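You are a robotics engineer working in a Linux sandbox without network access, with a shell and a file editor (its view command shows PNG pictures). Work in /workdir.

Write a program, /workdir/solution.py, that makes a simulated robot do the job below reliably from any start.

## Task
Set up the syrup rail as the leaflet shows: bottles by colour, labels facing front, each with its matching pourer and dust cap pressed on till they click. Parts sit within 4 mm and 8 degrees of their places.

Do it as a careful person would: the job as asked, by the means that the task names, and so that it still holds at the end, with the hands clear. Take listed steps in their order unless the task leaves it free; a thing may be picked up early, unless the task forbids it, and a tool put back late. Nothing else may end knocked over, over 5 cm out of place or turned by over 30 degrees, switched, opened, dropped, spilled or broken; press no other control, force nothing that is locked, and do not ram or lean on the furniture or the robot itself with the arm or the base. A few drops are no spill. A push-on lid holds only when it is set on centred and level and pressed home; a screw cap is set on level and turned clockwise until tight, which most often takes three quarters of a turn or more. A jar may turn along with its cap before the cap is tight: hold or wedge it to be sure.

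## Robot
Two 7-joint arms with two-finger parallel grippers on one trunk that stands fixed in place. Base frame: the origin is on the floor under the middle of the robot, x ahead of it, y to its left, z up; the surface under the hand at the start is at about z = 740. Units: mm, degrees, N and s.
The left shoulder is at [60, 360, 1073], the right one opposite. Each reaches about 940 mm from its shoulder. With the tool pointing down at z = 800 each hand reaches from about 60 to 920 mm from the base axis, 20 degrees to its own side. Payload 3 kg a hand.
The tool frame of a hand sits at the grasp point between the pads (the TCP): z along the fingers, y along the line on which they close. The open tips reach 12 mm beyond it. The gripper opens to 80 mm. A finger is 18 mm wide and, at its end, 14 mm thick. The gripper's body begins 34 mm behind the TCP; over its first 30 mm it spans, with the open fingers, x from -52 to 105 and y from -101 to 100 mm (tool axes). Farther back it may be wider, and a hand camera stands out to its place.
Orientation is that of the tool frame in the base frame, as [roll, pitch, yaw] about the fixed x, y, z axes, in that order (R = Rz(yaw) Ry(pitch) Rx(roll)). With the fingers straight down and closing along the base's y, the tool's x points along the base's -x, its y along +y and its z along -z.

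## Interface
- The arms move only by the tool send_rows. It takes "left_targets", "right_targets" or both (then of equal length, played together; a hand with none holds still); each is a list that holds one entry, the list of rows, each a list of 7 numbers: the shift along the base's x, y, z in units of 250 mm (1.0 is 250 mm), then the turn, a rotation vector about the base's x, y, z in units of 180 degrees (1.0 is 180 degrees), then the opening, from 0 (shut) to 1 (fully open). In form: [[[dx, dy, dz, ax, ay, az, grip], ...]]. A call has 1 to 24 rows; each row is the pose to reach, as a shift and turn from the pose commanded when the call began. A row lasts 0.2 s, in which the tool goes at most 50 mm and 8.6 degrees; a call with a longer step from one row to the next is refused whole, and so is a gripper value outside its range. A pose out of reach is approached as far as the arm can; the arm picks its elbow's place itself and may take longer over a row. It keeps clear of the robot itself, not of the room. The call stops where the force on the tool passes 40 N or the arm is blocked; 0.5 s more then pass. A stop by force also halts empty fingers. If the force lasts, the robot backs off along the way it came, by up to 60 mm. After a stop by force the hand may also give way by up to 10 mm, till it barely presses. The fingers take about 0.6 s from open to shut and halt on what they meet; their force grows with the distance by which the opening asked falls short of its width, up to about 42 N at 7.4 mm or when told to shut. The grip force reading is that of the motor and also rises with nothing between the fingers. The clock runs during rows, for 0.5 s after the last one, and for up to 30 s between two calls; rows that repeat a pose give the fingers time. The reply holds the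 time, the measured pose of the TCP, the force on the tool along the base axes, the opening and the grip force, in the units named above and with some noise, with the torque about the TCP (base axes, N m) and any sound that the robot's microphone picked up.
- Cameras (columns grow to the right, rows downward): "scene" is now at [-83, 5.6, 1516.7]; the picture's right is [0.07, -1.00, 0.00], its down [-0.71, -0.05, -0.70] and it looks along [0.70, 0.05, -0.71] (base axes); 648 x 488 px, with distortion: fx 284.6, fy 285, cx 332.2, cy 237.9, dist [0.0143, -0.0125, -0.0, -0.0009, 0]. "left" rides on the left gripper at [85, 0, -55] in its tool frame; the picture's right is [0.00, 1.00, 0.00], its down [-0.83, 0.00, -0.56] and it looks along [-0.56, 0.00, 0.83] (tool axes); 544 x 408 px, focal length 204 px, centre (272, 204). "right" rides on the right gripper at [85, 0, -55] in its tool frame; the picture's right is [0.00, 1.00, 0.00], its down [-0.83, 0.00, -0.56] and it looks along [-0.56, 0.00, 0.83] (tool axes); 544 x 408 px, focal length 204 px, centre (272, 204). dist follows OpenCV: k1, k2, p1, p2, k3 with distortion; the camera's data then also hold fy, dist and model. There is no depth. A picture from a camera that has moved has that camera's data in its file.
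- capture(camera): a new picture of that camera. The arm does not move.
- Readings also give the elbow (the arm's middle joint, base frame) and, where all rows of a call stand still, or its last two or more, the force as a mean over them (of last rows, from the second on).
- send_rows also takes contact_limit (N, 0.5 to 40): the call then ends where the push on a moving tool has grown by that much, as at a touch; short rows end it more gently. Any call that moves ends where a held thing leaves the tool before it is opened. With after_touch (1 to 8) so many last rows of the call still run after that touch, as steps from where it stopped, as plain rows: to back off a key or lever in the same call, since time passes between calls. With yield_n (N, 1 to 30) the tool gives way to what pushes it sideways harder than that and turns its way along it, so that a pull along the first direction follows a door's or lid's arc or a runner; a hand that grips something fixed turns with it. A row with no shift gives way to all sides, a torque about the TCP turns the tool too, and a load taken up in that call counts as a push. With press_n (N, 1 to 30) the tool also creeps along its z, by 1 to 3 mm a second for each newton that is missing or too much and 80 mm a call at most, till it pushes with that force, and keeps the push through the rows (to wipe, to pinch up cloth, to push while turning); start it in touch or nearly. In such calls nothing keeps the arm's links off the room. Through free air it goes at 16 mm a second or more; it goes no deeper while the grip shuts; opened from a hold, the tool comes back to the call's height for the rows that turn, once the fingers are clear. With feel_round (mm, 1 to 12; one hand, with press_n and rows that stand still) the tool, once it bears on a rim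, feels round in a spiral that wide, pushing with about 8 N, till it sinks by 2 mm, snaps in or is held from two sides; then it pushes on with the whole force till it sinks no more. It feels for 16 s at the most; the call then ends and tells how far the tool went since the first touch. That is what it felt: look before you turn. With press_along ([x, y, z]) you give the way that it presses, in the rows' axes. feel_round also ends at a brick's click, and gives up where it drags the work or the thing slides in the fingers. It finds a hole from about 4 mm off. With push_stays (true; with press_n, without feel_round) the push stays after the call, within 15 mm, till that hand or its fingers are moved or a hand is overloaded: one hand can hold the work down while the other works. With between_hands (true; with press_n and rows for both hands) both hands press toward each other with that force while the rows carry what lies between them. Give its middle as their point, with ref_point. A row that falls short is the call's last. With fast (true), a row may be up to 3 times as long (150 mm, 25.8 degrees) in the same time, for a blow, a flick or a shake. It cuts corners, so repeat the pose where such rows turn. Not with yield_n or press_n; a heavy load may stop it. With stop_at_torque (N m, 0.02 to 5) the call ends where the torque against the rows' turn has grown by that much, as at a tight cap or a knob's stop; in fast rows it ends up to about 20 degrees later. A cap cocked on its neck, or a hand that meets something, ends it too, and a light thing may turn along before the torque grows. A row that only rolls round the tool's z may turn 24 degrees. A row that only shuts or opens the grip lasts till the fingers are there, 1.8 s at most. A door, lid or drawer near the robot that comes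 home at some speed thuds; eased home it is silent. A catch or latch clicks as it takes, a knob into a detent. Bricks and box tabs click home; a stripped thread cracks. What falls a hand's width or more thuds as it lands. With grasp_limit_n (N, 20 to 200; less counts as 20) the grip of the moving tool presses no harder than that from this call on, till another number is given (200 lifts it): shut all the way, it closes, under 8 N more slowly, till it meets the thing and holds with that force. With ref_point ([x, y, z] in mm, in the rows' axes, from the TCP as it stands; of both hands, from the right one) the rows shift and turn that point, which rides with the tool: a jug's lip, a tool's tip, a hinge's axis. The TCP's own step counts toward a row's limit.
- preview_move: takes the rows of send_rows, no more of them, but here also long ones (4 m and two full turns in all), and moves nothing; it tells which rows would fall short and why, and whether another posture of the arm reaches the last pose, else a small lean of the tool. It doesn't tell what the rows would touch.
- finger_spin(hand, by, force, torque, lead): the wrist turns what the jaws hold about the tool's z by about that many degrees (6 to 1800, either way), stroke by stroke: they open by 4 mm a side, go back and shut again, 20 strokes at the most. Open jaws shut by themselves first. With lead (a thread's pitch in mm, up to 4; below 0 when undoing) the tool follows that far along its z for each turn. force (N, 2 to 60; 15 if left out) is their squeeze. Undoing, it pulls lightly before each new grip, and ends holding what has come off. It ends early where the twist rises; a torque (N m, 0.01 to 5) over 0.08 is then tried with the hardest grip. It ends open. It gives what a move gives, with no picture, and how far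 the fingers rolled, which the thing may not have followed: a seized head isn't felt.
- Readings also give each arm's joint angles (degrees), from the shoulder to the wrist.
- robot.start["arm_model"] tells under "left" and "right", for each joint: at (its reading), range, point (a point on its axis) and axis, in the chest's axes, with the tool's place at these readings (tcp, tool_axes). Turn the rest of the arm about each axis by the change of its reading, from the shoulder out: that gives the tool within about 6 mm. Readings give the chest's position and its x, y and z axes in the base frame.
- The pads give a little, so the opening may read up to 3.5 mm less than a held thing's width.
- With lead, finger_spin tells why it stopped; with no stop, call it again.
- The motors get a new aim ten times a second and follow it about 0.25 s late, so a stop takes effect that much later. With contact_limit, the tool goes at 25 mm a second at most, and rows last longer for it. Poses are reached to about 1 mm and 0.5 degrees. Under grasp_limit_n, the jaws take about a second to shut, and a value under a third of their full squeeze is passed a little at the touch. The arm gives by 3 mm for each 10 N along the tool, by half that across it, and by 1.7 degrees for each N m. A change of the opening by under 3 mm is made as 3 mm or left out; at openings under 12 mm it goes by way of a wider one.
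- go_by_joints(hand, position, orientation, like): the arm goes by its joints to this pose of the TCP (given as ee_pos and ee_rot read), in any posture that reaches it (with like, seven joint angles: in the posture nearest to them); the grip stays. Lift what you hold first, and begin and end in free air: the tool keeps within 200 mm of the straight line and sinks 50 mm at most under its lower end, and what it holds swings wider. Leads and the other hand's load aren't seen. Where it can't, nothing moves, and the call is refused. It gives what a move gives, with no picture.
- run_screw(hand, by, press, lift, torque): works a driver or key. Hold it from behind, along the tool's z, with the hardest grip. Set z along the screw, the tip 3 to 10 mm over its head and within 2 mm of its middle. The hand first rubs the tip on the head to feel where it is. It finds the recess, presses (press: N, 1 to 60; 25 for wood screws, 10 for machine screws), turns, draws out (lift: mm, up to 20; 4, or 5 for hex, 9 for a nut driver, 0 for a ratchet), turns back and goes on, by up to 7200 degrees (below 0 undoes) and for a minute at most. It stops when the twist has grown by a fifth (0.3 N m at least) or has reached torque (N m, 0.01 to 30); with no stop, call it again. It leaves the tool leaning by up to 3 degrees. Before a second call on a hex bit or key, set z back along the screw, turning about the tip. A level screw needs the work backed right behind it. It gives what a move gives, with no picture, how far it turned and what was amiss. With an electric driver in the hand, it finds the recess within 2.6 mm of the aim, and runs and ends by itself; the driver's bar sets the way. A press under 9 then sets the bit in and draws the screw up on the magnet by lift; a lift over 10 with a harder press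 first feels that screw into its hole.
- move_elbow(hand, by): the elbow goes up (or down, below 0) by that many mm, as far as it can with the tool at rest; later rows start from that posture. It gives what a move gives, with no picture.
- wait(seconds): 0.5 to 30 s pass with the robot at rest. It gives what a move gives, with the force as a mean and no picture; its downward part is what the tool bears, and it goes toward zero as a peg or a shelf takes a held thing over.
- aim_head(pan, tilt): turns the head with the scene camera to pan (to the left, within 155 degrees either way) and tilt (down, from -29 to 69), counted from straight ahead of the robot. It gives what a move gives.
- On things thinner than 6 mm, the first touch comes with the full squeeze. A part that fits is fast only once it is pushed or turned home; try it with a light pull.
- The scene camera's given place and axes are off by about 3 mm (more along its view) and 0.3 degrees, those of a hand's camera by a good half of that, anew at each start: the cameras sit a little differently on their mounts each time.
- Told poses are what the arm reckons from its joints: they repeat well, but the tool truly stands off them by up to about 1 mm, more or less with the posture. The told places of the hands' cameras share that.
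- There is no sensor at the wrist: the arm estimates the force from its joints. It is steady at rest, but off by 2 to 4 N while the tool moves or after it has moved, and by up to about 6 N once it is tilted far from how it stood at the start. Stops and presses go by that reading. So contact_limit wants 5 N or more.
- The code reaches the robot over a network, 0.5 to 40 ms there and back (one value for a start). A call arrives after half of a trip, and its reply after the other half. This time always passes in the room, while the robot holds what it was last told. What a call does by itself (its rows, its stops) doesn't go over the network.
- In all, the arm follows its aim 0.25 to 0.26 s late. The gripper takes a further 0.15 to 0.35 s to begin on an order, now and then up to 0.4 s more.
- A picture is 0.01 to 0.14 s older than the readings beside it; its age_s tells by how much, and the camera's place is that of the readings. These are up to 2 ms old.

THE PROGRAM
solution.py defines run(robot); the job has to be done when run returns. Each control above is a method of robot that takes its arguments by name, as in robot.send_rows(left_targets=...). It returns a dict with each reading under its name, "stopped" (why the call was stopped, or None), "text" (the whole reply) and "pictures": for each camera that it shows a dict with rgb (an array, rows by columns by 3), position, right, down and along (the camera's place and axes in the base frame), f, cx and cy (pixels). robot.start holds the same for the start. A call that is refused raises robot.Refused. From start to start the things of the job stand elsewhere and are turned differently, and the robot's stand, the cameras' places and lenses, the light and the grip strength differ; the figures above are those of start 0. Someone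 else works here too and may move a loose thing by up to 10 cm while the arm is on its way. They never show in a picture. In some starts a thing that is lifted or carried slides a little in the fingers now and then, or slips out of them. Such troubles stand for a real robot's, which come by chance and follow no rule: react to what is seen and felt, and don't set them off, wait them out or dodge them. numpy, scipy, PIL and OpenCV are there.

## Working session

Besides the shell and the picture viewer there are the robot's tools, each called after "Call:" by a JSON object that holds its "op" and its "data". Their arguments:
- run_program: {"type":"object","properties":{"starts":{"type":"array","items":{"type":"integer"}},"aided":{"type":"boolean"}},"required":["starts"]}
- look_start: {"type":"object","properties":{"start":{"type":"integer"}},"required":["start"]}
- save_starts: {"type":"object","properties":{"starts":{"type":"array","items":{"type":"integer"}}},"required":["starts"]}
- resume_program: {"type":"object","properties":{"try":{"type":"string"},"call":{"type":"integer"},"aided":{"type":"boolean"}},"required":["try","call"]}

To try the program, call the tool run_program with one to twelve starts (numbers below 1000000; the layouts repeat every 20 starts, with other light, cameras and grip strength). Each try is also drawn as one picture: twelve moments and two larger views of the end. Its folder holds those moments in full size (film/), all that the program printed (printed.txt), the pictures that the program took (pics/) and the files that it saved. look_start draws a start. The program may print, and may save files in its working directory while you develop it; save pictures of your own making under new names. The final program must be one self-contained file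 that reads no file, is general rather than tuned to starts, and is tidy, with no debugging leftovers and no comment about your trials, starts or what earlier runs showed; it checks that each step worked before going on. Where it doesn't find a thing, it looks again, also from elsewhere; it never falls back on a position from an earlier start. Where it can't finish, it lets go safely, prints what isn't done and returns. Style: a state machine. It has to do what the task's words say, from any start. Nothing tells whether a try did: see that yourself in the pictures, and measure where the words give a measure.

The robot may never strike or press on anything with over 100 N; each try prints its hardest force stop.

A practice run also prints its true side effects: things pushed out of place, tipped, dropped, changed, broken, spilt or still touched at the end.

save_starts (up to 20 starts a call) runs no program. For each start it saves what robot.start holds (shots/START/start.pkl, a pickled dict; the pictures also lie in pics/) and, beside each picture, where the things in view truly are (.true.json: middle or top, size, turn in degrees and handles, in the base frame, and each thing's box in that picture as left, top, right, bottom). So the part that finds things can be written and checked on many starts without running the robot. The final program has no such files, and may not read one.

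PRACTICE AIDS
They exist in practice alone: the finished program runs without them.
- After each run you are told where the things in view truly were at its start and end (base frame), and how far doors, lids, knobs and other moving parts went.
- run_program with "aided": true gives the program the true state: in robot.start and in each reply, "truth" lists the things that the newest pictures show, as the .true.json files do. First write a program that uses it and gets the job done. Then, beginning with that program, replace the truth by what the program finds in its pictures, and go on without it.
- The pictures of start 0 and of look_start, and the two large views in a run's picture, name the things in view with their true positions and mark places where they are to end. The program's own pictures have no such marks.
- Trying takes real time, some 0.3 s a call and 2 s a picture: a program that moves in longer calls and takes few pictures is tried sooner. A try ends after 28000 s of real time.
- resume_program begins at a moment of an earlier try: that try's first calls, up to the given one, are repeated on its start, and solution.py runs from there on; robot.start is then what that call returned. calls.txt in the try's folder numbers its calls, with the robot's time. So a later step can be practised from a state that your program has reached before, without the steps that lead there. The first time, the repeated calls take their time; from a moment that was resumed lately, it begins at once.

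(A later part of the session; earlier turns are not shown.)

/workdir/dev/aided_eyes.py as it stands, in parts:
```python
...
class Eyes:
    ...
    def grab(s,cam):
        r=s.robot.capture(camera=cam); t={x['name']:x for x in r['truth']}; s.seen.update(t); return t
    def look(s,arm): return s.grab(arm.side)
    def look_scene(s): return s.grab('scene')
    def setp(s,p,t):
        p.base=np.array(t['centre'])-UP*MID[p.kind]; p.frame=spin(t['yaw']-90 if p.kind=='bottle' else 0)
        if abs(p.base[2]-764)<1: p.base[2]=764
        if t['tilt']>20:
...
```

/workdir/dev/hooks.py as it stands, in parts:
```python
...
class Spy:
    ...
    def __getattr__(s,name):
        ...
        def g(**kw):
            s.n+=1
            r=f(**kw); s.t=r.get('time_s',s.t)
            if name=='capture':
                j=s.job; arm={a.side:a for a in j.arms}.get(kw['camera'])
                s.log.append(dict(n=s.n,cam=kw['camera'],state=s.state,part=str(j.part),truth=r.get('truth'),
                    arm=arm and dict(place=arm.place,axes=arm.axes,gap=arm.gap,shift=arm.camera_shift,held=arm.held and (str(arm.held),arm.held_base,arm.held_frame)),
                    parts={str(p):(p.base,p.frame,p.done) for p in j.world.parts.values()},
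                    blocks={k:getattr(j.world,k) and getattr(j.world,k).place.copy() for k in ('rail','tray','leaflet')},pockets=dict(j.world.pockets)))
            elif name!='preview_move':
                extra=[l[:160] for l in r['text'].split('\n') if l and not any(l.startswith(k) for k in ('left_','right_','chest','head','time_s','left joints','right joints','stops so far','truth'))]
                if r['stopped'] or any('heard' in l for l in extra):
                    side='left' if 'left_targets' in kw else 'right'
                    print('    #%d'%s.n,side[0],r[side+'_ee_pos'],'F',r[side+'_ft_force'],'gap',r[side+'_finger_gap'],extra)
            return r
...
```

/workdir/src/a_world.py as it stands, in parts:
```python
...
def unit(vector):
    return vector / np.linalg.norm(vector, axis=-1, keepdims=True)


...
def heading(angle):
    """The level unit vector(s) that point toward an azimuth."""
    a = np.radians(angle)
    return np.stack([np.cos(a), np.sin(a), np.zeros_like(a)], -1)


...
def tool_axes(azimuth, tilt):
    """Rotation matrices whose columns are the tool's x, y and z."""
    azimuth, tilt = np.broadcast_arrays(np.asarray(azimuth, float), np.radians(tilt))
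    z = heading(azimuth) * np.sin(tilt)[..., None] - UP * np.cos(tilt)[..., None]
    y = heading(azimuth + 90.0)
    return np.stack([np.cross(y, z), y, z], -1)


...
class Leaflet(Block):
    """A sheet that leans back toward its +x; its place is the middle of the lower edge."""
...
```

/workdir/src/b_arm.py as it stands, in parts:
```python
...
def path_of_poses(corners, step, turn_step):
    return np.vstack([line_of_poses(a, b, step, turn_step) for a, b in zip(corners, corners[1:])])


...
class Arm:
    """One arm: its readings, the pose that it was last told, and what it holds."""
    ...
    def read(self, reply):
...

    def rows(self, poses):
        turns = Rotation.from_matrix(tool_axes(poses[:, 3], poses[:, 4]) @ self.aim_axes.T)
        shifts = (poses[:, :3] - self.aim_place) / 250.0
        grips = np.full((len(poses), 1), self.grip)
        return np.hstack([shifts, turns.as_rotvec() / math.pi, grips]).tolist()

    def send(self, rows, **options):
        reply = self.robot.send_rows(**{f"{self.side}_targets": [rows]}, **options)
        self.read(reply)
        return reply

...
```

```bash
cd /workdir; cat > dev/t1.py <<'E'
def run(robot):
    np.set_printoptions(precision=2,suppress=True,linewidth=200)
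    st=robot.start
    a=Arm.__new__(Arm); a.robot=robot; a.side='left'; a.held=None; a.read(st); a.grip=0; a.aim_place,a.aim_axes=a.place,a.axes
    print(st["left joints allow a turn about the tool's z of"])
    for az,h,tl in ((-205,1010,-25),(-195,1010,-25),(-190,1010,-25),(-175,1010,-25),(-205,990,-25),(-205,1010,-35)):
        p0=np.array([*a.place,45.,-25]); p1=p0.copy(); p1[2]=h; p2=np.array([857,9,h,az,tl]); hub=np.array([561,-5,h,-80,-25.])
        poses=path_of_poses([p0,p1,hub,p2],150,40); rows=np.array(a.rows(poses))
        print(az,h,tl,len(rows),robot.preview_move(left_targets=[rows.tolist()])['text'])
        r2=rows.copy()
        for i in range(1,len(r2)):
            v=r2[i,3:6]; n=np.linalg.norm(v)
            if n>1e-3:
                alt=v*(1-2/n)
                if np.linalg.norm(alt-r2[i-1,3:6])<np.linalg.norm(v-r2[i-1,3:6]): r2[i,3:6]=alt
        print('   unwrapped',robot.preview_move(left_targets=[r2.tolist()])['text'])
E
cat src/a_world.py src/b_arm.py dev/t1.py > solution.py
```

```text
(no output)
```

Call:
{"op": "resume_program", "data": {"try": "008_start0", "call": 256, "aided": true}}

```text
start 0: the program ran to its end; ended at 348 s after 12 calls; force stops 0; side effects: wj hood0 is still touched; picture: runs/010_start0/film.png
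truly, at the start (base frame, mm): syrup rail middle [718.0, 33.0, 762.0], turned 170.0 degrees; small grenadine bottle middle [637.0, 174.0, 824.0], turned -67.0 degrees; small mint bottle middle [718.0, 339.0, 824.0], turned -114.0 degrees; small banana bottle middle [830.0, 210.0, 824.0], turned -88.0 degrees; small curacao bottle middle [494.0, 249.0, 824.0], turned -111.0 degrees; small violet bottle middle [594.0, 336.0, 824.0], turned -19.0 degrees; red pourer middle [627.0, -134.0, 780.0], turned -73.0 degrees; red dust cap middle [546.0, -224.0, 777.0], turned -73.0 degrees; green pourer middle [478.0, -180.0, 780.0], turned -73.0 degrees; green dust cap middle [695.0, -178.0, 777.0], turned -73.0 degrees; yellow pourer middle [677.0, -119.0, 780.0], turned -73.0 degrees; yellow dust cap middle [496.0, -240.0, 777.0], turned -73.0 degrees; blue pourer middle [528.0, -165.0, 780.0], turned -73.0 degrees; blue dust cap middle [596.0, -209.0, 777.0], turned -73.0 degrees; purple pourer middle [577.0, -150.0, 780.0], turned -73.0 degrees; purple dust cap middle [645.0, -194.0, 777.0], turned -73.0 degrees
truly, at the end (base frame, mm): syrup rail middle [718.0, 33.0, 762.0], turned 170.0 degrees; small grenadine bottle middle [857.0, 9.0, 830.0], turned 170.0 degrees; small curacao bottle middle [650.0, 45.0, 830.0], turned 170.0 degrees; small violet bottle middle [581.0, 58.0, 830.0], turned 170.0 degrees; red pourer middle [857.0, 9.0, 930.0], turned -83.0 degrees; red dust cap middle [546.0, -224.0, 822.0], turned -73.0 degrees; yellow dust cap middle [496.0, -240.0, 777.0], turned -73.0 degrees; blue dust cap middle [596.0, -209.0, 777.0], turned -73.0 degrees; purple pourer middle [581.0, 58.0, 930.0], turned -53.0 degrees; purple dust cap middle [645.0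, -194.0, 777.0], turned -73.0 degrees; drying block middle [586.0, -178.0, 758.0], turned -73.0 degrees; leaflet middle [905.0, -410.0, 873.0], turned -99.0 degrees
[310.0, -50.0]
-205 1010 -25 10 left hand would fall short: row 8, 9, 10 (row 8: joint 7 at its end (1 is at the shoulder); short by 20.0 mm and 87.0 degrees; another posture of the arm reaches the last pose)
   unwrapped every row is in reach
-195 1010 -25 9 left hand would fall short: row 8 (row 8: the arm is stretched; short by 84.0 mm and 269.0 degrees; another posture of the arm reaches the last pose)
   unwrapped every row is in reach
-190 1010 -25 9 left hand would fall short: row 8 (row 8: the arm is stretched; short by 85.0 mm and 272.0 degrees; another posture of the arm reaches the last pose)
   unwrapped every row is in reach
-175 1010 -25 9 left hand would fall short: row 8, 9 (row 8: the arm is stretched; short by 86.0 mm and 281.0 degrees; another posture of the arm reaches the last pose)
   unwrapped every row is in reach
-205 990 -25 10 left hand would fall short: row 8, 9, 10 (row 8: joint 7 at its end (1 is at the shoulder); short by 19.0 mm and 86.0 degrees; another posture of the arm reaches the last pose)
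   unwrapped every row is in reach
-205 1010 -35 10 left hand would fall short: row 8, 9, 10 (row 8: the arm is stretched; short by 60.0 mm and 259.0 degrees; another posture of the arm reaches the last pose)
   unwrapped every row is in reach
```

```bash
cd /workdir; python3 - <<'E'
s=open('src/b_arm.py').read()
old=s[s.index("    def rows(self, poses):"):s.index("    def send(self")]
new='''    def rows(self, poses):
        turns = Rotation.from_matrix(tool_axes(poses[:, 3], poses[:, 4]) @ self.aim_axes.T).as_rotvec() / math.pi
        for before, turn in zip(turns, turns[1:]):
            if np.linalg.norm(turn - before) > 1.0:  # past half a turn: keep counting the same way round
                turn -= 2.0 * unit(turn)
        shifts = (poses[:, :3] - self.aim_place) / 250.0
        return np.hstack([shifts, turns, np.full((len(poses), 1), self.grip)]).tolist()

'''
s=s.replace(old,new); open('src/b_arm.py','w').write(s)
s=open('dev/aided_eyes.py').read()
s=s.replace("s.seen.update(t); return t","""s.seen.update(t)
        if 'leaflet' in t and s.world.leaflet:
            l=t['leaflet']; s.world.leaflet=Leaflet(np.array([*(np.array(l['centre'])-75*heading(l['yaw']+90))[:2],l['yaw']+90]))
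        if 'drying block' in t and s.world.tray:
            l=t['drying block']; s.world.tray.place=np.array([*l['centre'][:2],l['yaw']+90])
        return t""")
open('dev/aided_eyes.py','w').write(s)
s=open('dev/hooks.py').read()
s=s.replace("            elif name!='preview_move':","""            elif name=='preview_move':
                if 'short' in r['text']: print('    #%d'%s.n,r['text'])
            else:""")
s=s.replace("extra=[l[:160] for","extra=[l[:150].replace('the force on the tool changed by as much as was asked; the commanded pose now lies on the row\\'s line, as far along as the tool go','touch') for")
open('dev/hooks.py','w').write(s)
E
cat src/a_world.py src/b_arm.py src/c_plan.py dev/aided_eyes.py src/e_job.py dev/hooks.py > solution.py; python3 -c "import solution"
```

```text
(no output)
```

Call:
{"op": "run_program", "data": {"starts": [1,2,3,4,5,6], "aided": true}}

```text
start 1: the program ran to its end; ended at 509 s after 390 calls; force stops 0; side effects: none; picture: runs/011_start1/film.png
truly, at the start (base frame, mm): syrup rail middle [766.0, 12.0, 762.0], turned -159.0 degrees; small grenadine bottle middle [697.0, 159.0, 824.0], turned -84.0 degrees; small mint bottle middle [851.0, 327.0, 824.0], turned -130.0 degrees; small banana bottle middle [770.0, 290.0, 824.0], turned -176.0 degrees; small curacao bottle middle [515.0, 132.0, 824.0], turned -127.0 degrees; small violet bottle middle [618.0, 293.0, 824.0], turned -36.0 degrees; red pourer middle [805.0, -239.0, 780.0], turned -113.0 degrees; red dust cap middle [685.0, -255.0, 777.0], turned -113.0 degrees; green pourer middle [661.0, -178.0, 780.0], turned -113.0 degrees; green dust cap middle [828.0, -316.0, 777.0], turned -113.0 degrees; yellow pourer middle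 [853.0, -259.0, 780.0], turned -113.0 degrees; yellow dust cap middle [637.0, -235.0, 777.0], turned -113.0 degrees; blue pourer middle [709.0, -198.0, 780.0], turned -113.0 degrees; blue dust cap middle [733.0, -276.0, 777.0], turned -113.0 degrees; purple pourer middle [757.0, -218.0, 780.0], turned -113.0 degrees; purple dust cap middle [781.0, -296.0, 777.0], turned -113.0 degrees
truly, at the end (base frame, mm): syrup rail middle [766.0, 12.0, 762.0], turned -159.0 degrees; small grenadine bottle middle [898.0, 62.0, 830.0], turned -159.0 degrees; small mint bottle middle [833.0, 37.0, 830.0], turned -158.0 degrees; small banana bottle middle [767.0, 12.0, 830.0], turned -159.0 degrees; small curacao bottle middle [702.0, -14.0, 830.0], turned -159.0 degrees; small violet bottle middle [636.0, -37.0, 830.0], turned -160.0 degrees; red pourer middle [662.0, -178.0, 780.0], turned -98.0 degrees; red dust cap middle [685.0, -255.0, 777.0], turned -113.0 degrees; green pourer middle [833.0, 37.0, 930.0], turned -137.0 degrees; green dust cap middle [833.0, 37.0, 960.0], turned -47.0 degrees; yellow pourer middle [767.0, 12.0, 930.0], turned -92.0 degrees; yellow dust cap middle [767.0, 12.0, 960.0], turned 130.0 degrees; blue pourer middle [702.0, -14.0, 930.0], turned -107.0 degrees; blue dust cap middle [702.0, -14.0, 960.0], turned -92.0 degrees; purple pourer middle [636.0, -37.0, 930.0], turned -92.0 degrees; purple dust cap middle [636.0, -37.0, 960.0], turned -77.0 degrees
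, 6, 7, 8, 9 (row 4: the arm would meet the other arm; short by 46.0 mm and 10.0 degrees; another posture of the arm reaches the last pose)
    #304 left hand would fall short: row 4, 5, 6, 7, 8, 9 (row 4: the arm would meet the other arm; short by 45.0 mm and 11.0 degrees; another posture of the arm reaches the last pose)
    #305 left hand would fall short: row 4, 5, 6, 7, 8, 9 (row 4: the arm would meet the other arm; short by 82.0 mm and 4.0 degrees; another posture of the arm reaches the last pose)
    #306 left hand would fall short: row 4, 5, 6, 7, 8, 9 (row 4: the arm would meet the other arm; short by 82.0 mm and 4.0 degrees; another posture of the arm reaches the last pose)
#308 t=385 green cap right pick [ 828.  -316.   781.5  135.   -25. ] az -159 cost 44 
    #321 r [833.1, 37.1, 964.9] F [-0.9, -1.8, 2.7] gap 14.7 ["stopped in row 14 (right hand): the force on the tool changed by as much as was asked; the commanded pose now lies on the row's line, as far along as "]
    #322 r [833.9, 37.3, 963.8] F [-2.7, -1.2, 19.7] gap 14.7 ['heard: snap']
#329 t=419 yellow cap right pick [ 637.  -235.   781.5  -60.   -15. ] az -174 cost 22 
    #343 r [767.4, 12.5, 965.1] F [-0.7, -0.9, 1.5] gap 15.4 ["stopped in row 15 (right hand): the force on the tool changed by as much as was asked; the commanded pose now lies on the row's line, as far along as "]
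    #344 r [768.1, 13.1, 962.9] F [-2.4, -3.3, 18.7] gap 15.4 ['heard: snap']
#351 t=456 blue cap right pick [ 733.  -276.   781.5    0.     0. ] az 21 cost 0 
    #364 r [701.9, -14.2, 964.7] F [-0.9, -0.7, 1.7] gap 14.7 ["stopped in row 15 (right hand): the force on the tool changed by as much as was asked; the commanded pose now lies on the row's line, as far along as "]
    #365 r [703.0, -13.4, 963.2] F [-3.1, -2.3, 19.8] gap 14.7 ['heard: snap']
#371 t=482 purple cap right pick [ 781.  -296.   781.5    0.     0. ] az 36 cost 0 
    #384 r [637.5, -37.8, 966.0] F [-0.3, -1.4, 1.4] gap 14.7 ["stopped in row 15 (right hand): the force on the tool changed by as much as was asked; the commanded pose now lies on the row's line, as far along as "]
    #385 r [638.6, -37.0, 964.9] F [-2.5, -1.8, 19.1] gap 14.7 ['heard: snap']
MOVED purple cap [638.8 -36.9 947.2] {'name': 'purple dust cap', 'centre': [636.0, -37.0, 960.0], 'size': [16.0, 16.0, 26.0], 'yaw': -77.0, 'tilt': 0, 'foot_top_z': [947.0, 973.0]}
#389 t=504 inspect
#389 t=504 finish
Not done: red pourer, red cap
cpu 30 s, 390 calls, 91 pictures, t=509

start 2: the program ran to its end; ended at 476 s after 345 calls; force stops 0; side effects: none; picture: runs/011_start2/film.png
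truly, at the start (base frame, mm): syrup rail middle [632.0, 98.0, 762.0], turned -63.0 degrees; small grenadine bottle middle [647.0, 341.0, 824.0], turned 41.0 degrees; small mint bottle middle [727.0, 483.0, 824.0], turned -128.0 degrees; small banana bottle middle [847.0, 213.0, 824.0], turned -106.0 degrees; small curacao bottle middle [490.0, 326.0, 824.0], turned -3.0 degrees; small violet bottle middle [550.0, 422.0, 824.0], turned 121.0 degrees; red pourer middle [664.0, -183.0, 780.0], turned -81.0 degrees; red dust cap middle [570.0, -260.0, 777.0], turned -81.0 degrees; green pourer middle [510.0, -206.0, 780.0], turned -81.0 degrees; green dust cap middle [725.0, -237.0, 777.0], turned -81.0 degrees; yellow pourer middle [715.0, -175.0, 780.0], turned -81.0 degrees; yellow dust cap middle [519.0, -268.0, 777.0], turned -81.0 degrees; blue pourer middle [561.0, -199.0, 780.0], turned -81.0 degrees; blue dust cap middle [622.0, -252.0, 777.0], turned -81.0 degrees; purple pourer middle [613.0, -191.0, 780.0], turned -81.0 degrees; purple dust cap middle [673.0, -244.0, 777.0], turned -81.0 degrees
truly, at the end (base frame, mm): syrup rail middle [632.0, 98.0, 762.0], turned -63.0 degrees; small grenadine bottle middle [569.0, 223.0, 830.0], turned -63.0 degrees; small mint bottle middle [601.0, 160.0, 830.0], turned -63.0 degrees; small banana bottle middle [632.0, 98.0, 830.0], turned -63.0 degrees; small curacao bottle middle [665.0, 37.0, 830.0], turned -63.0 degrees; small violet bottle middle [695.0, -26.0, 830.0], turned -62.0 degrees; red pourer middle [569.0, 223.0, 930.0], turned -25.0 degrees; red dust cap middle [569.0, 223.0, 960.0], turned -59.0 degrees; green pourer middle [601.0, 160.0, 930.0], turned -25.0 degrees; green dust cap middle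 [601.0, 160.0, 960.0], turned -59.0 degrees; yellow pourer middle [632.0, 98.0, 930.0], turned -25.0 degrees; yellow dust cap middle [632.0, 98.0, 960.0], turned -59.0 degrees; blue pourer middle [665.0, 37.0, 930.0], turned -84.0 degrees; blue dust cap middle [665.0, 37.0, 960.0], turned -75.0 degrees; purple pourer middle [695.0, -26.0, 930.0], turned -84.0 degrees; purple dust cap middle [695.0, -26.0, 960.0], turned -73.0 degrees
nged by as much as was asked; the commanded pose now lies on the row's line, as far along as "]
    #221 r [601.5, 161.2, 943.1] F [-1.2, -2.7, 20.5] gap 9.0 ['heard: snap']
#227 t=314 red pourer right pick [ 664. -183.  793.   15.    0.] az 72 cost 6 
    #240 r [568.6, 223.6, 944.2] F [-0.4, -1.5, -0.2] gap 9.0 ["stopped in row 14 (right hand): the force on the tool changed by as much as was asked; the commanded pose now lies on the row's line, as far along as "]
    #241 r [569.1, 224.5, 942.8] F [-0.9, -4.2, 20.8] gap 9.0 ['heard: snap']
#247 t=343 purple cap right pick [ 673.  -244.   781.5   15.     0. ] az 27 cost 0 
    #260 r [695.3, -25.9, 965.1] F [-1.7, -0.7, 1.3] gap 15.3 ["stopped in row 15 (right hand): the force on the tool changed by as much as was asked; the commanded pose now lies on the row's line, as far along as "]
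    #261 r [696.5, -25.1, 961.9] F [-0.6, -1.5, 18.3] gap 15.3 ['heard: snap']
MOVED purple cap [696.8 -24.9 947.2] {'name': 'purple dust cap', 'centre': [695.0, -26.0, 960.0], 'size': [16.0, 16.0, 26.0], 'yaw': -73.0, 'tilt': 0, 'foot_top_z': [947.0, 973.0]}
#267 t=369 blue cap right pick [ 622.  -252.   781.5   15.     0. ] az 27 cost 0 
    #280 r [665.8, 37.1, 965.7] F [0.4, -1.3, 0.9] gap 15.3 ["stopped in row 15 (right hand): the force on the tool changed by as much as was asked; the commanded pose now lies on the row's line, as far along as "]
    #281 r [667.2, 38.1, 961.5] F [-0.7, -2.1, 18.3] gap 15.3 ['heard: snap']
MOVED blue cap [667.   38.  947.2] {'name': 'blue dust cap', 'centre': [665.0, 37.0, 960.0], 'size': [16.0, 16.0, 26.0], 'yaw': -75.0, 'tilt': 0, 'foot_top_z': [947.0, 973.0]}
#287 t=397 yellow cap right pick [ 519.  -268.   781.5   15.     0. ] az 42 cost 0 
    #301 r [632.8, 99.1, 961.3] F [-1.8, -1.5, 16.9] gap 15.3 ['heard: snap']
#307 t=424 green cap right pick [ 725.  -237.   781.5   15.     0. ] az 42 cost 0 
    #320 r [601.4, 160.5, 965.1] F [1.4, -1.8, 2.0] gap 15.3 ["stopped in row 15 (right hand): the force on the tool changed by as much as was asked; the commanded pose now lies on the row's line, as far along as "]
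    #321 r [601.7, 161.2, 961.3] F [-0.3, -3.0, 18.2] gap 15.3 ['heard: snap']
#327 t=453 red cap right pick [ 570.  -260.   781.5   15.     0. ] az 42 cost 7 
    #341 r [569.4, 224.3, 961.3] F [-2.3, -1.6, 20.7] gap 15.3 ['heard: snap']
#345 t=476 inspect
#345 t=476 finish
no way for the right arm to its rest
The syrup rail is set up.
cpu 15 s, 345 calls, 91 pictures, t=476

start 3: the program ran to its end; ended at 524 s after 419 calls; force stops 0; side effects: none; picture: runs/011_start3/film.png
truly, at the start (base frame, mm): syrup rail middle [726.0, 141.0, 762.0], turned 94.0 degrees; small grenadine bottle middle [569.0, 266.0, 824.0], turned -36.0 degrees; small mint bottle middle [617.0, 388.0, 824.0], turned -141.0 degrees; small banana bottle middle [732.0, 388.0, 824.0], turned -56.0 degrees; small curacao bottle middle [444.0, 279.0, 824.0], turned -129.0 degrees; small violet bottle middle [526.0, 492.0, 824.0], turned -64.0 degrees; red pourer middle [697.0, -135.0, 780.0], turned -83.0 degrees; red dust cap middle [601.0, -209.0, 777.0], turned -83.0 degrees; green pourer middle [542.0, -154.0, 780.0], turned -83.0 degrees; green dust cap middle [756.0, -190.0, 777.0], turned -83.0 degrees; yellow pourer middle [748.0, -129.0, 780.0], turned -83.0 degrees; yellow dust cap middle [549.0, -215.0, 777.0], turned -83.0 degrees; blue pourer middle [594.0, -148.0, 780.0], turned -83.0 degrees; blue dust cap middle [653.0, -203.0, 777.0], turned -83.0 degrees; purple pourer middle [645.0, -141.0, 780.0], turned -83.0 degrees; purple dust cap middle [704.0, -197.0, 777.0], turned -83.0 degrees
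truly, at the end (base frame, mm): syrup rail middle [727.0, 141.0, 762.0], turned 94.0 degrees; small grenadine bottle middle [737.0, 2.0, 830.0], turned 93.0 degrees; small mint bottle middle [733.0, 73.0, 830.0], turned 94.0 degrees; small banana bottle middle [727.0, 142.0, 830.0], turned 93.0 degrees; small curacao bottle middle [723.0, 212.0, 830.0], turned 93.0 degrees; small violet bottle middle [717.0, 280.0, 830.0], turned 94.0 degrees; red pourer middle [737.0, 2.0, 930.0], turned -64.0 degrees; red dust cap middle [737.0, 2.0, 960.0], turned -68.0 degrees; green pourer middle [733.0, 73.0, 930.0], turned -78.0 degrees; yellow pourer middle [727.0, 142.0, 930.0], turned 130.0 degrees; yellow dust cap middle [727.0, 142.0, 960.0], turned 99.0 degrees; blue pourer middle [723.0, 212.0, 930.0], turned -49.0 degrees; blue dust cap middle [723.0, 212.0, 960.0], turned 161.0 degrees; purple pourer middle [645.0, -141.0, 780.0], turned -83.0 degrees; purple dust cap middle [704.0, -197.0, 777.0], turned -83.0 degrees
 left hand would fall short: row 3, 4, 5, 6, 7, 8 (row 3: the arm would meet the other arm; short by 124.0 mm and 10.0 degrees; no clear posture reaches the last pose from here; it does with the tool turned by [-8.0, -28.0, 6.0] degrees about the base axes)
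    #330 left hand would fall short: row 3, 4, 5, 6, 7, 8 (row 3: the arm would meet the other arm; short by 150.0 mm and 34.0 degrees; no clear posture reaches the last pose from here; it does with the tool turned by [4.0, -14.0, 0.0] degrees about the base axes)
    #331 left hand would fall short: row 3, 4, 5, 6, 7, 8 (row 3: the arm would meet the other arm; short by 146.0 mm and 36.0 degrees; no clear posture reaches the last pose from here; it does with the tool turned by [0.0, -15.0, 0.0] degrees about the base axes)
    #332 left hand would fall short: row 3, 4, 5, 6, 7, 8 (row 3: the arm would meet the other arm; short by 150.0 mm and 34.0 degrees; no clear posture reaches the last pose from here; it does with the tool turned by [4.0, -14.0, 0.0] degrees about the base axes)
#335 t=393 red cap right pick [ 601.  -209.   781.5   15.     0. ] az 34 cost 5 
    #348 r [737.4, 2.2, 965.0] F [-1.3, -0.2, 1.5] gap 15.2 ["stopped in row 15 (right hand): the force on the tool changed by as much as was asked; the commanded pose now lies on the row's line, as far along as "]
    #349 r [738.8, 3.0, 962.0] F [-1.7, 0.0, 18.7] gap 15.2 ['heard: snap']
#355 t=420 green cap right pick [ 756.  -190.   781.5  -15.   -15. ] az -176 cost 16 
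    #369 r [731.7, 72.3, 965.3] F [0.7, -1.3, 2.1] gap 14.8 ["stopped in row 15 (right hand): the force on the tool changed by as much as was asked; the commanded pose now lies on the row's line, as far along as "]
    #370 r [732.8, 73.1, 963.9] F [-1.3, -3.1, 21.1] gap 14.8 ['heard: snap']
#377 t=457 yellow cap right pick [ 549.  -215.   781.5   15.   -25. ] az -161 cost 23 
    #391 r [726.3, 141.8, 964.6] F [0.1, -1.8, 2.2] gap 15.2 ["stopped in row 15 (right hand): the force on the tool changed by as much as was asked; the commanded pose now lies on the row's line, as far along as "]
    #392 r [726.6, 141.8, 963.3] F [-1.2, -3.2, 20.0] gap 15.2 ['heard: snap']
#399 t=493 blue cap right pick [ 653.  -203.   781.5  -15.   -25. ] az -131 cost 41 
    #415 r [721.1, 211.7, 958.8] F [-3.3, -2.8, 28.4] gap 14.8 ['heard: snap']
#419 t=524 inspect
#419 t=524 finish
no way for the right arm to its rest
Not done: purple pourer, purple cap
cpu 43 s, 419 calls, 86 pictures, t=524

start 4: the program ran to its end; ended at 476 s after 348 calls; force stops 0; side effects: none; picture: runs/011_start4/film.png
truly, at the start (base frame, mm): syrup rail middle [611.0, 194.0, 762.0], turned -6.0 degrees; small grenadine bottle middle [678.0, 315.0, 824.0], turned -141.0 degrees; small mint bottle middle [710.0, 500.0, 824.0], turned -137.0 degrees; small banana bottle middle [803.0, 381.0, 824.0], turned -50.0 degrees; small curacao bottle middle [485.0, 418.0, 824.0], turned -116.0 degrees; small violet bottle middle [518.0, 506.0, 824.0], turned -73.0 degrees; red pourer middle [627.0, 4.0, 780.0], turned -76.0 degrees; red dust cap middle [541.0, -81.0, 777.0], turned -76.0 degrees; green pourer middle [476.0, -34.0, 780.0], turned -76.0 degrees; green dust cap middle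 [693.0, -43.0, 777.0], turned -76.0 degrees; yellow pourer middle [677.0, 17.0, 780.0], turned -76.0 degrees; yellow dust cap middle [491.0, -94.0, 777.0], turned -76.0 degrees; blue pourer middle [526.0, -21.0, 780.0], turned -76.0 degrees; blue dust cap middle [592.0, -69.0, 777.0], turned -76.0 degrees; purple pourer middle [577.0, -8.0, 780.0], turned -76.0 degrees; purple dust cap middle [642.0, -56.0, 777.0], turned -76.0 degrees
truly, at the end (base frame, mm): syrup rail middle [611.0, 194.0, 762.0], turned -6.0 degrees; small grenadine bottle middle [473.0, 208.0, 830.0], turned -5.0 degrees; small mint bottle middle [542.0, 201.0, 830.0], turned -6.0 degrees; small banana bottle middle [612.0, 194.0, 830.0], turned -6.0 degrees; small curacao bottle middle [682.0, 187.0, 830.0], turned -6.0 degrees; small violet bottle middle [751.0, 179.0, 830.0], turned -6.0 degrees; red pourer middle [473.0, 208.0, 930.0], turned -67.0 degrees; red dust cap middle [473.0, 208.0, 960.0], turned -48.0 degrees; green pourer middle [542.0, 201.0, 930.0], turned -52.0 degrees; green dust cap middle [542.0, 201.0, 960.0], turned -67.0 degrees; yellow pourer middle [612.0, 194.0, 930.0], turned -82.0 degrees; yellow dust cap middle [612.0, 194.0, 960.0], turned -67.0 degrees; blue pourer middle [682.0, 187.0, 930.0], turned -81.0 degrees; blue dust cap middle [682.0, 187.0, 960.0], turned -67.0 degrees; purple pourer middle [751.0, 179.0, 930.0], turned -82.0 degrees; purple dust cap middle [751.0, 179.0, 960.0], turned -68.0 degrees
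l changed by as much as was asked; the commanded pose now lies on the row's line, as far along as t"]
    #243 l [474.0, 207.4, 943.2] F [-2.5, 0.7, 20.1] gap 9.0 ['heard: snap']
#249 t=341 purple cap left pick [642.  -56.  781.5 -30.    0. ] az -21 cost 0 
    #262 l [751.8, 178.9, 965.1] F [1.8, -0.9, 3.6] gap 15.4 ["stopped in row 14 (left hand): the force on the tool changed by as much as was asked; the commanded pose now lies on the row's line, as far along as t"]
    #263 l [753.1, 178.7, 963.1] F [0.6, -0.2, 20.0] gap 15.4 ['heard: snap']
#269 t=368 blue cap left pick [592.  -69.  781.5 -30.    0. ] az -21 cost 0 
    #282 l [682.5, 187.2, 965.8] F [0.7, 0.8, 1.9] gap 15.4 ["stopped in row 15 (left hand): the force on the tool changed by as much as was asked; the commanded pose now lies on the row's line, as far along as t"]
    #283 l [683.6, 186.7, 963.5] F [-1.7, 2.2, 18.2] gap 15.4 ['heard: snap']
#289 t=395 yellow cap left pick [491.  -94.  781.5 -30.    0. ] az -21 cost 0 
    #302 l [612.4, 194.2, 965.5] F [-0.6, 0.2, 0.4] gap 15.4 ["stopped in row 15 (left hand): the force on the tool changed by as much as was asked; the commanded pose now lies on the row's line, as far along as t"]
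    #303 l [613.8, 193.5, 961.3] F [-2.0, 0.6, 18.0] gap 15.4 ['heard: snap']
MOVED yellow cap [614.1 193.5 947.2] {'name': 'yellow dust cap', 'centre': [612.0, 194.0, 960.0], 'size': [16.0, 16.0, 26.0], 'yaw': -67.0, 'tilt': 0, 'foot_top_z': [947.0, 973.0]}
#309 t=422 green cap left pick [693.  -43.  781.5 -30.    0. ] az -21 cost 0 
    #322 l [542.2, 200.8, 965.1] F [-0.3, 1.2, 1.9] gap 15.4 ["stopped in row 15 (left hand): the force on the tool changed by as much as was asked; the commanded pose now lies on the row's line, as far along as t"]
    #323 l [543.7, 200.4, 962.3] F [-1.4, 2.9, 18.7] gap 15.4 ['heard: snap']
MOVED green cap [544.1 200.3 947.2] {'name': 'green dust cap', 'centre': [542.0, 201.0, 960.0], 'size': [16.0, 16.0, 26.0], 'yaw': -67.0, 'tilt': 0, 'foot_top_z': [947.0, 973.0]}
#329 t=449 red cap left pick [541.  -81.  781.5 -45.    0. ] az -21 cost 0 
    #342 l [473.3, 208.1, 965.1] F [-0.3, 0.0, 3.3] gap 15.0 ["stopped in row 14 (left hand): the force on the tool changed by as much as was asked; the commanded pose now lies on the row's line, as far along as t"]
    #343 l [474.3, 207.8, 962.9] F [-3.1, 1.2, 19.0] gap 15.0 ['heard: snap']
#347 t=472 inspect
#347 t=472 finish
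The syrup rail is set up.
cpu 16 s, 348 calls, 91 pictures, t=476

start 5: the program ran to its end; ended at 542 s after 380 calls; force stops 0; side effects: none; picture: runs/011_start5/film.png
truly, at the start (base frame, mm): syrup rail middle [661.0, -1.0, 762.0], turned 25.0 degrees; small grenadine bottle middle [702.0, 241.0, 824.0], turned -78.0 degrees; small mint bottle middle [728.0, 392.0, 824.0], turned -90.0 degrees; small banana bottle middle [910.0, 227.0, 824.0], turned -112.0 degrees; small curacao bottle middle [544.0, 260.0, 824.0], turned -80.0 degrees; small violet bottle middle [631.0, 390.0, 824.0], turned -67.0 degrees; red pourer middle [725.0, -211.0, 780.0], turned -78.0 degrees; red dust cap middle [636.0, -293.0, 777.0], turned -78.0 degrees; green pourer middle [572.0, -244.0, 780.0], turned -78.0 degrees; green dust cap middle [788.0, -261.0, 777.0], turned -78.0 degrees; yellow pourer middle [775.0, -200.0, 780.0], turned -78.0 degrees; yellow dust cap middle [585.0, -304.0, 777.0], turned -78.0 degrees; blue pourer middle [623.0, -233.0, 780.0], turned -78.0 degrees; blue dust cap middle [687.0, -283.0, 777.0], turned -78.0 degrees; purple pourer middle [674.0, -222.0, 780.0], turned -78.0 degrees; purple dust cap middle [738.0, -272.0, 777.0], turned -78.0 degrees
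truly, at the end (base frame, mm): syrup rail middle [661.0, -1.0, 762.0], turned 25.0 degrees; small grenadine bottle middle [534.0, -61.0, 830.0], turned 25.0 degrees; small mint bottle middle [599.0, -30.0, 830.0], turned 25.0 degrees; small banana bottle middle [662.0, 0.0, 830.0], turned 25.0 degrees; small curacao bottle middle [725.0, 28.0, 830.0], turned 25.0 degrees; small violet bottle middle [787.0, 58.0, 830.0], turned 25.0 degrees; red pourer middle [534.0, -61.0, 930.0], turned -68.0 degrees; red dust cap middle [534.0, -61.0, 960.0], turned -52.0 degrees; green pourer middle [599.0, -30.0, 930.0], turned -69.0 degrees; green dust cap middle [599.0, -30.0, 960.0], turned -69.0 degrees; yellow pourer middle [662.0, 0.0, 930.0], turned -69.0 degrees; yellow dust cap middle [662.0, 0.0, 960.0], turned -48.0 degrees; blue pourer middle [725.0, 28.0, 930.0], turned -68.0 degrees; blue dust cap middle [725.0, 28.0, 960.0], turned -52.0 degrees; purple pourer middle [787.0, 58.0, 930.0], turned -173.0 degrees; purple dust cap middle [787.0, 58.0, 960.0], turned 129.0 degrees
hanged by as much as was asked; the commanded pose now lies on the row's line, as far along as "]
    #253 r [599.3, -30.4, 943.2] F [-0.5, -2.2, 19.6] gap 8.6 ['heard: snap']
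#259 t=372 red pourer right pick [ 725. -211.  793.   15.    0.] az 25 cost 0 
    #272 r [534.4, -60.9, 944.1] F [-1.7, -0.9, 2.4] gap 8.6 ["stopped in row 14 (right hand): the force on the tool changed by as much as was asked; the commanded pose now lies on the row's line, as far along as "]
    #273 r [534.9, -60.2, 943.2] F [-2.2, -3.2, 18.3] gap 8.6 ['heard: snap']
#279 t=398 purple cap right pick [ 738.  -272.   781.5    0.   -15. ] az -155 cost 27 
    #294 r [787.9, 57.6, 963.7] F [-0.6, -1.9, 20.3] gap 15.0 ['heard: snap']
#301 t=435 blue cap right pick [ 687.  -283.   781.5    0.     0. ] az 25 cost 6 
    #314 r [725.5, 27.9, 964.9] F [-0.8, -2.2, 1.0] gap 15.0 ["stopped in row 14 (right hand): the force on the tool changed by as much as was asked; the commanded pose now lies on the row's line, as far along as "]
    #315 r [726.5, 28.5, 963.5] F [-1.5, -2.3, 21.6] gap 15.0 ['heard: snap']
#321 t=462 yellow cap right pick [ 585.  -304.   781.5    0.     0. ] az 25 cost 0 
    #334 r [662.3, 0.0, 965.0] F [1.8, -0.1, 1.5] gap 14.7 ["stopped in row 15 (right hand): the force on the tool changed by as much as was asked; the commanded pose now lies on the row's line, as far along as "]
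    #335 r [663.4, 0.8, 963.8] F [0.4, -2.8, 19.2] gap 14.7 ['heard: snap']
MOVED yellow cap [663.8   1.  947.2] {'name': 'yellow dust cap', 'centre': [662.0, 0.0, 960.0], 'size': [16.0, 16.0, 26.0], 'yaw': -48.0, 'tilt': 0, 'foot_top_z': [947.0, 973.0]}
#341 t=488 green cap right pick [ 788.  -261.   781.5   15.     0. ] az 25 cost 0 
    #354 r [599.5, -29.2, 965.6] F [1.2, -1.2, 0.5] gap 15.4 ["stopped in row 15 (right hand): the force on the tool changed by as much as was asked; the commanded pose now lies on the row's line, as far along as "]
    #355 r [600.4, -28.7, 964.4] F [-2.3, -3.5, 19.7] gap 15.4 ['heard: snap']
#361 t=515 red cap right pick [ 636.  -293.   781.5   -0.     0. ] az 25 cost 0 
    #374 r [534.5, -61.4, 965.4] F [2.2, -1.9, 4.2] gap 15.0 ["stopped in row 14 (right hand): the force on the tool changed by as much as was asked; the commanded pose now lies on the row's line, as far along as "]
    #375 r [535.7, -60.5, 964.2] F [-2.0, -2.8, 19.2] gap 15.0 ['heard: snap']
#379 t=537 inspect
#379 t=537 finish
The syrup rail is set up.
cpu 18 s, 380 calls, 96 pictures, t=542

start 6: the program ran to its end; ended at 511 s after 361 calls; force stops 0; side effects: none; picture: runs/011_start6/film.png
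truly, at the start (base frame, mm): syrup rail middle [653.0, 164.0, 762.0], turned 154.0 degrees; small grenadine bottle middle [653.0, 352.0, 824.0], turned 174.0 degrees; small mint bottle middle [718.0, 447.0, 824.0], turned -140.0 degrees; small banana bottle middle [735.0, 345.0, 824.0], turned -69.0 degrees; small curacao bottle middle [494.0, 369.0, 824.0], turned -103.0 degrees; small violet bottle middle [595.0, 483.0, 824.0], turned -18.0 degrees; red pourer middle [620.0, -190.0, 780.0], turned -119.0 degrees; red dust cap middle [499.0, -194.0, 777.0], turned -119.0 degrees; green pourer middle [484.0, -114.0, 780.0], turned -119.0 degrees; green dust cap middle [636.0, -269.0, 777.0], turned -119.0 degrees; yellow pourer middle [666.0, -215.0, 780.0], turned -119.0 degrees; yellow dust cap middle [454.0, -168.0, 777.0], turned -119.0 degrees; blue pourer middle [529.0, -139.0, 780.0], turned -119.0 degrees; blue dust cap middle [545.0, -219.0, 777.0], turned -119.0 degrees; purple pourer middle [575.0, -164.0, 780.0], turned -119.0 degrees; purple dust cap middle [590.0, -244.0, 777.0], turned -119.0 degrees
truly, at the end (base frame, mm): syrup rail middle [653.0, 164.0, 762.0], turned 154.0 degrees; small grenadine bottle middle [780.0, 102.0, 830.0], turned 154.0 degrees; small mint bottle middle [717.0, 133.0, 830.0], turned 154.0 degrees; small banana bottle middle [655.0, 164.0, 830.0], turned 155.0 degrees; small curacao bottle middle [591.0, 195.0, 830.0], turned 154.0 degrees; small violet bottle middle [528.0, 225.0, 830.0], turned 154.0 degrees; red pourer middle [780.0, 102.0, 930.0], turned -100.0 degrees; red dust cap middle [780.0, 102.0, 960.0], turned 97.0 degrees; green pourer middle [717.0, 133.0, 930.0], turned -100.0 degrees; green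 dust cap middle [717.0, 133.0, 960.0], turned 80.0 degrees; yellow pourer middle [655.0, 164.0, 930.0], turned 50.0 degrees; yellow dust cap middle [655.0, 164.0, 960.0], turned 32.0 degrees; blue pourer middle [591.0, 195.0, 930.0], turned -115.0 degrees; blue dust cap middle [591.0, 195.0, 960.0], turned -85.0 degrees; purple pourer middle [528.0, 225.0, 930.0], turned -115.0 degrees; purple dust cap middle [528.0, 225.0, 960.0], turned -84.0 degrees
346 red cap right pick [ 499.  -194.   781.5   -0.   -25. ] az -146 cost 30 
    #267 r [780.1, 102.2, 963.5] F [-2.9, -2.2, 19.8] gap 14.8 ['heard: snap']
#274 t=382 green cap right pick [ 636.  -269.   781.5   15.   -15. ] az -146 cost 20 
    #288 r [717.5, 133.1, 965.4] F [0.9, 0.4, 3.1] gap 15.4 ["stopped in row 15 (right hand): the force on the tool changed by as much as was asked; the commanded pose now lies on the row's line, as far along as "]
    #289 r [717.9, 134.1, 964.3] F [-3.8, -1.8, 22.3] gap 15.4 ['heard: snap']
    #294 left hand would fall short: row 4, 5, 6, 7, 8 (row 4: the arm would meet the other arm; short by 108.0 mm and 9.0 degrees; another posture of the arm reaches the last pose)
    #295 left hand would fall short: row 4, 5, 6, 7, 8 (row 4: the arm would meet the other arm; short by 108.0 mm and 9.0 degrees; another posture of the arm reaches the last pose)
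    #296 left hand would fall short: row 4, 5, 6, 7, 8 (row 4: the arm would meet the other arm; short by 105.0 mm and 6.0 degrees; another posture of the arm reaches the last pose)
#299 t=418 yellow cap right pick [ 454.  -168.   781.5   30.   -15. ] az -176 cost 15 
    #313 r [654.5, 165.4, 965.2] F [-2.5, 0.2, 1.9] gap 14.8 ["stopped in row 15 (right hand): the force on the tool changed by as much as was asked; the commanded pose now lies on the row's line, as far along as "]
    #314 r [655.6, 166.2, 964.1] F [-3.1, -2.7, 20.3] gap 14.8 ['heard: snap']
MOVED yellow cap [656.4 166.3 947.2] {'name': 'yellow dust cap', 'centre': [655.0, 164.0, 960.0], 'size': [16.0, 16.0, 26.0], 'yaw': 32.0, 'tilt': 0, 'foot_top_z': [947.0, 973.0]}
#321 t=452 blue cap right pick [ 545.  -219.   781.5   15.     0. ] az 49 cost 5 
    #334 r [591.0, 195.4, 965.2] F [0.1, 0.9, 2.1] gap 15.4 ["stopped in row 14 (right hand): the force on the tool changed by as much as was asked; the commanded pose now lies on the row's line, as far along as "]
    #335 r [591.3, 195.9, 963.9] F [-2.0, 0.3, 18.9] gap 15.4 ['heard: snap']
#341 t=480 purple cap right pick [ 590.  -244.   781.5   15.     0. ] az 49 cost 0 
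    #354 r [528.0, 225.3, 965.6] F [0.2, 1.6, 1.4] gap 15.4 ["stopped in row 15 (right hand): the force on the tool changed by as much as was asked; the commanded pose now lies on the row's line, as far along as "]
    #355 r [528.8, 226.9, 964.1] F [-0.6, -0.7, 19.8] gap 15.4 ['heard: snap']
#359 t=504 inspect
#359 t=504 finish
The syrup rail is set up.
cpu 14 s, 361 calls, 91 pictures, t=511
```

```bash
cd /workdir; for s in 1 2 3 4 5 6; do echo == $s; grep -v -e 'stopped in row' -e 'heard: snap' -e ' pick ' -e 'meet the other' -e 'MOVED.*cap' -e 'MOVED.*pourer' runs/011_start$s/printed.txt | cut -c1-260 | head -20; grep -c 'meet the other' runs/011_start$s/printed.txt; done
```

```text
== 1
#0 t=0 survey
INHAND red bottle shift(tool) [-2.8 -0.1  2.7] tilt 0 dyaw -2.0 {'name': 'small grenadine bottle', 'centre': [896.0, 62.0, 881.0], 'size': [52.0, 52.0, 168.0], 'yaw': -161.0, 'tilt': 0, 'foot_top_z': [797.0, 965.0]}
INHAND purple bottle shift(tool) [-0.7 -0.4  1.6] tilt 0 dyaw 0.9 {'name': 'small violet bottle', 'centre': [635.0, -38.0, 883.0], 'size': [52.0, 52.0, 168.0], 'yaw': -158.0, 'tilt': 0, 'foot_top_z': [799.0, 967.0]}
#389 t=504 inspect
#389 t=504 finish
Not done: red pourer, red cap
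cpu 30 s, 390 calls, 91 pictures, t=509
34
== 2
#0 t=0 survey
#345 t=476 inspect
#345 t=476 finish
no way for the right arm to its rest
The syrup rail is set up.
cpu 15 s, 345 calls, 91 pictures, t=476
0
== 3
#0 t=0 survey
    #31 left hand would fall short: row 5, 6 (row 5: joint 1 at its end (1 is at the shoulder); short by 35.0 mm and 14.0 degrees; another posture of the arm reaches the last pose)
carry, red bottle: no way to its place
#31 t=44 recover
    #35 left hand would fall short: row 4, 5 (row 4: joint 1 at its end (1 is at the shoulder); short by 37.0 mm and 15.0 degrees; another posture of the arm reaches the last pose)
carry, red bottle: no way to its place
#35 t=46 recover
INHAND red bottle shift(tool) [ 1.6 -0.2 -0.6] tilt 0 dyaw 0.1 {'name': 'small grenadine bottle', 'centre': [735.0, 0.0, 886.0], 'size': [52.0, 52.0, 168.0], 'yaw': 94.0, 'tilt': 0, 'foot_top_z': [802.0, 970.0]}
INHAND green bottle shift(tool) [-1.2 -0.6 -0.4] tilt 0 dyaw 0.2 {'name': 'small mint bottle', 'centre': [731.0, 70.0, 885.0], 'size': [52.0, 52.0, 168.0], 'yaw': 94.0, 'tilt': 0, 'foot_top_z': [801.0, 969.0]}
INHAND yellow bottle shift(tool) [ 1.6 -0.7  0.3] tilt 0 dyaw -0.0 {'name': 'small banana bottle', 'centre': [726.0, 140.0, 884.0], 'size': [52.0, 52.0, 168.0], 'yaw': 94.0, 'tilt': 0, 'foot_top_z': [800.0, 968.0]}
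carry, yellow pourer: no way to its place
#214 t=300 recover
carry, yellow pourer: no way to its place
#217 t=303 recover
carry, yellow pourer: no way to its place
#220 t=305 recover
INHAND blue pourer shift(tool) [-0.5 -0.6 -1. ] tilt 0 dyaw -173.0 {'name': 'blue pourer', 'centre': [593.0, -147.0, 825.0], 'size': [29.0, 29.0, 68.0], 'yaw': -83.0, 'tilt': 0, 'foot_top_z': [790.0, 859.0]}
#419 t=524 inspect
#419 t=524 finish
no way for the right arm to its rest
81
== 4
#0 t=0 survey
INHAND blue bottle shift(tool) [ 1.4 -0.  -0. ] tilt 0 dyaw 0.2 {'name': 'small curacao bottle', 'centre': [680.0, 186.0, 885.0], 'size': [52.0, 52.0, 168.0], 'yaw': -6.0, 'tilt': 0, 'foot_top_z': [801.0, 969.0]}
INHAND red bottle shift(tool) [1.8 0.  0.2] tilt 1 dyaw -0.7 {'name': 'small grenadine bottle', 'centre': [470.0, 208.0, 885.0], 'size': [52.0, 52.0, 168.0], 'yaw': -7.0, 'tilt': 1, 'foot_top_z': [801.0, 970.0]}
#347 t=472 inspect
#347 t=472 finish
The syrup rail is set up.
cpu 16 s, 348 calls, 91 pictures, t=476
0
== 5
#0 t=0 survey
#379 t=537 inspect
#379 t=537 finish
The syrup rail is set up.
cpu 18 s, 380 calls, 96 pictures, t=542
3
== 6
#0 t=0 survey
INHAND red bottle shift(tool) [-1.2  0.3 -0.4] tilt 1 dyaw -0.2 {'name': 'small grenadine bottle', 'centre': [780.0, 102.0, 885.0], 'size': [52.0, 52.0, 168.0], 'yaw': 154.0, 'tilt': 1, 'foot_top_z': [800.0, 969.0]}
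#359 t=504 inspect
#359 t=504 finish
The syrup rail is set up.
cpu 14 s, 361 calls, 91 pictures, t=511
6
```

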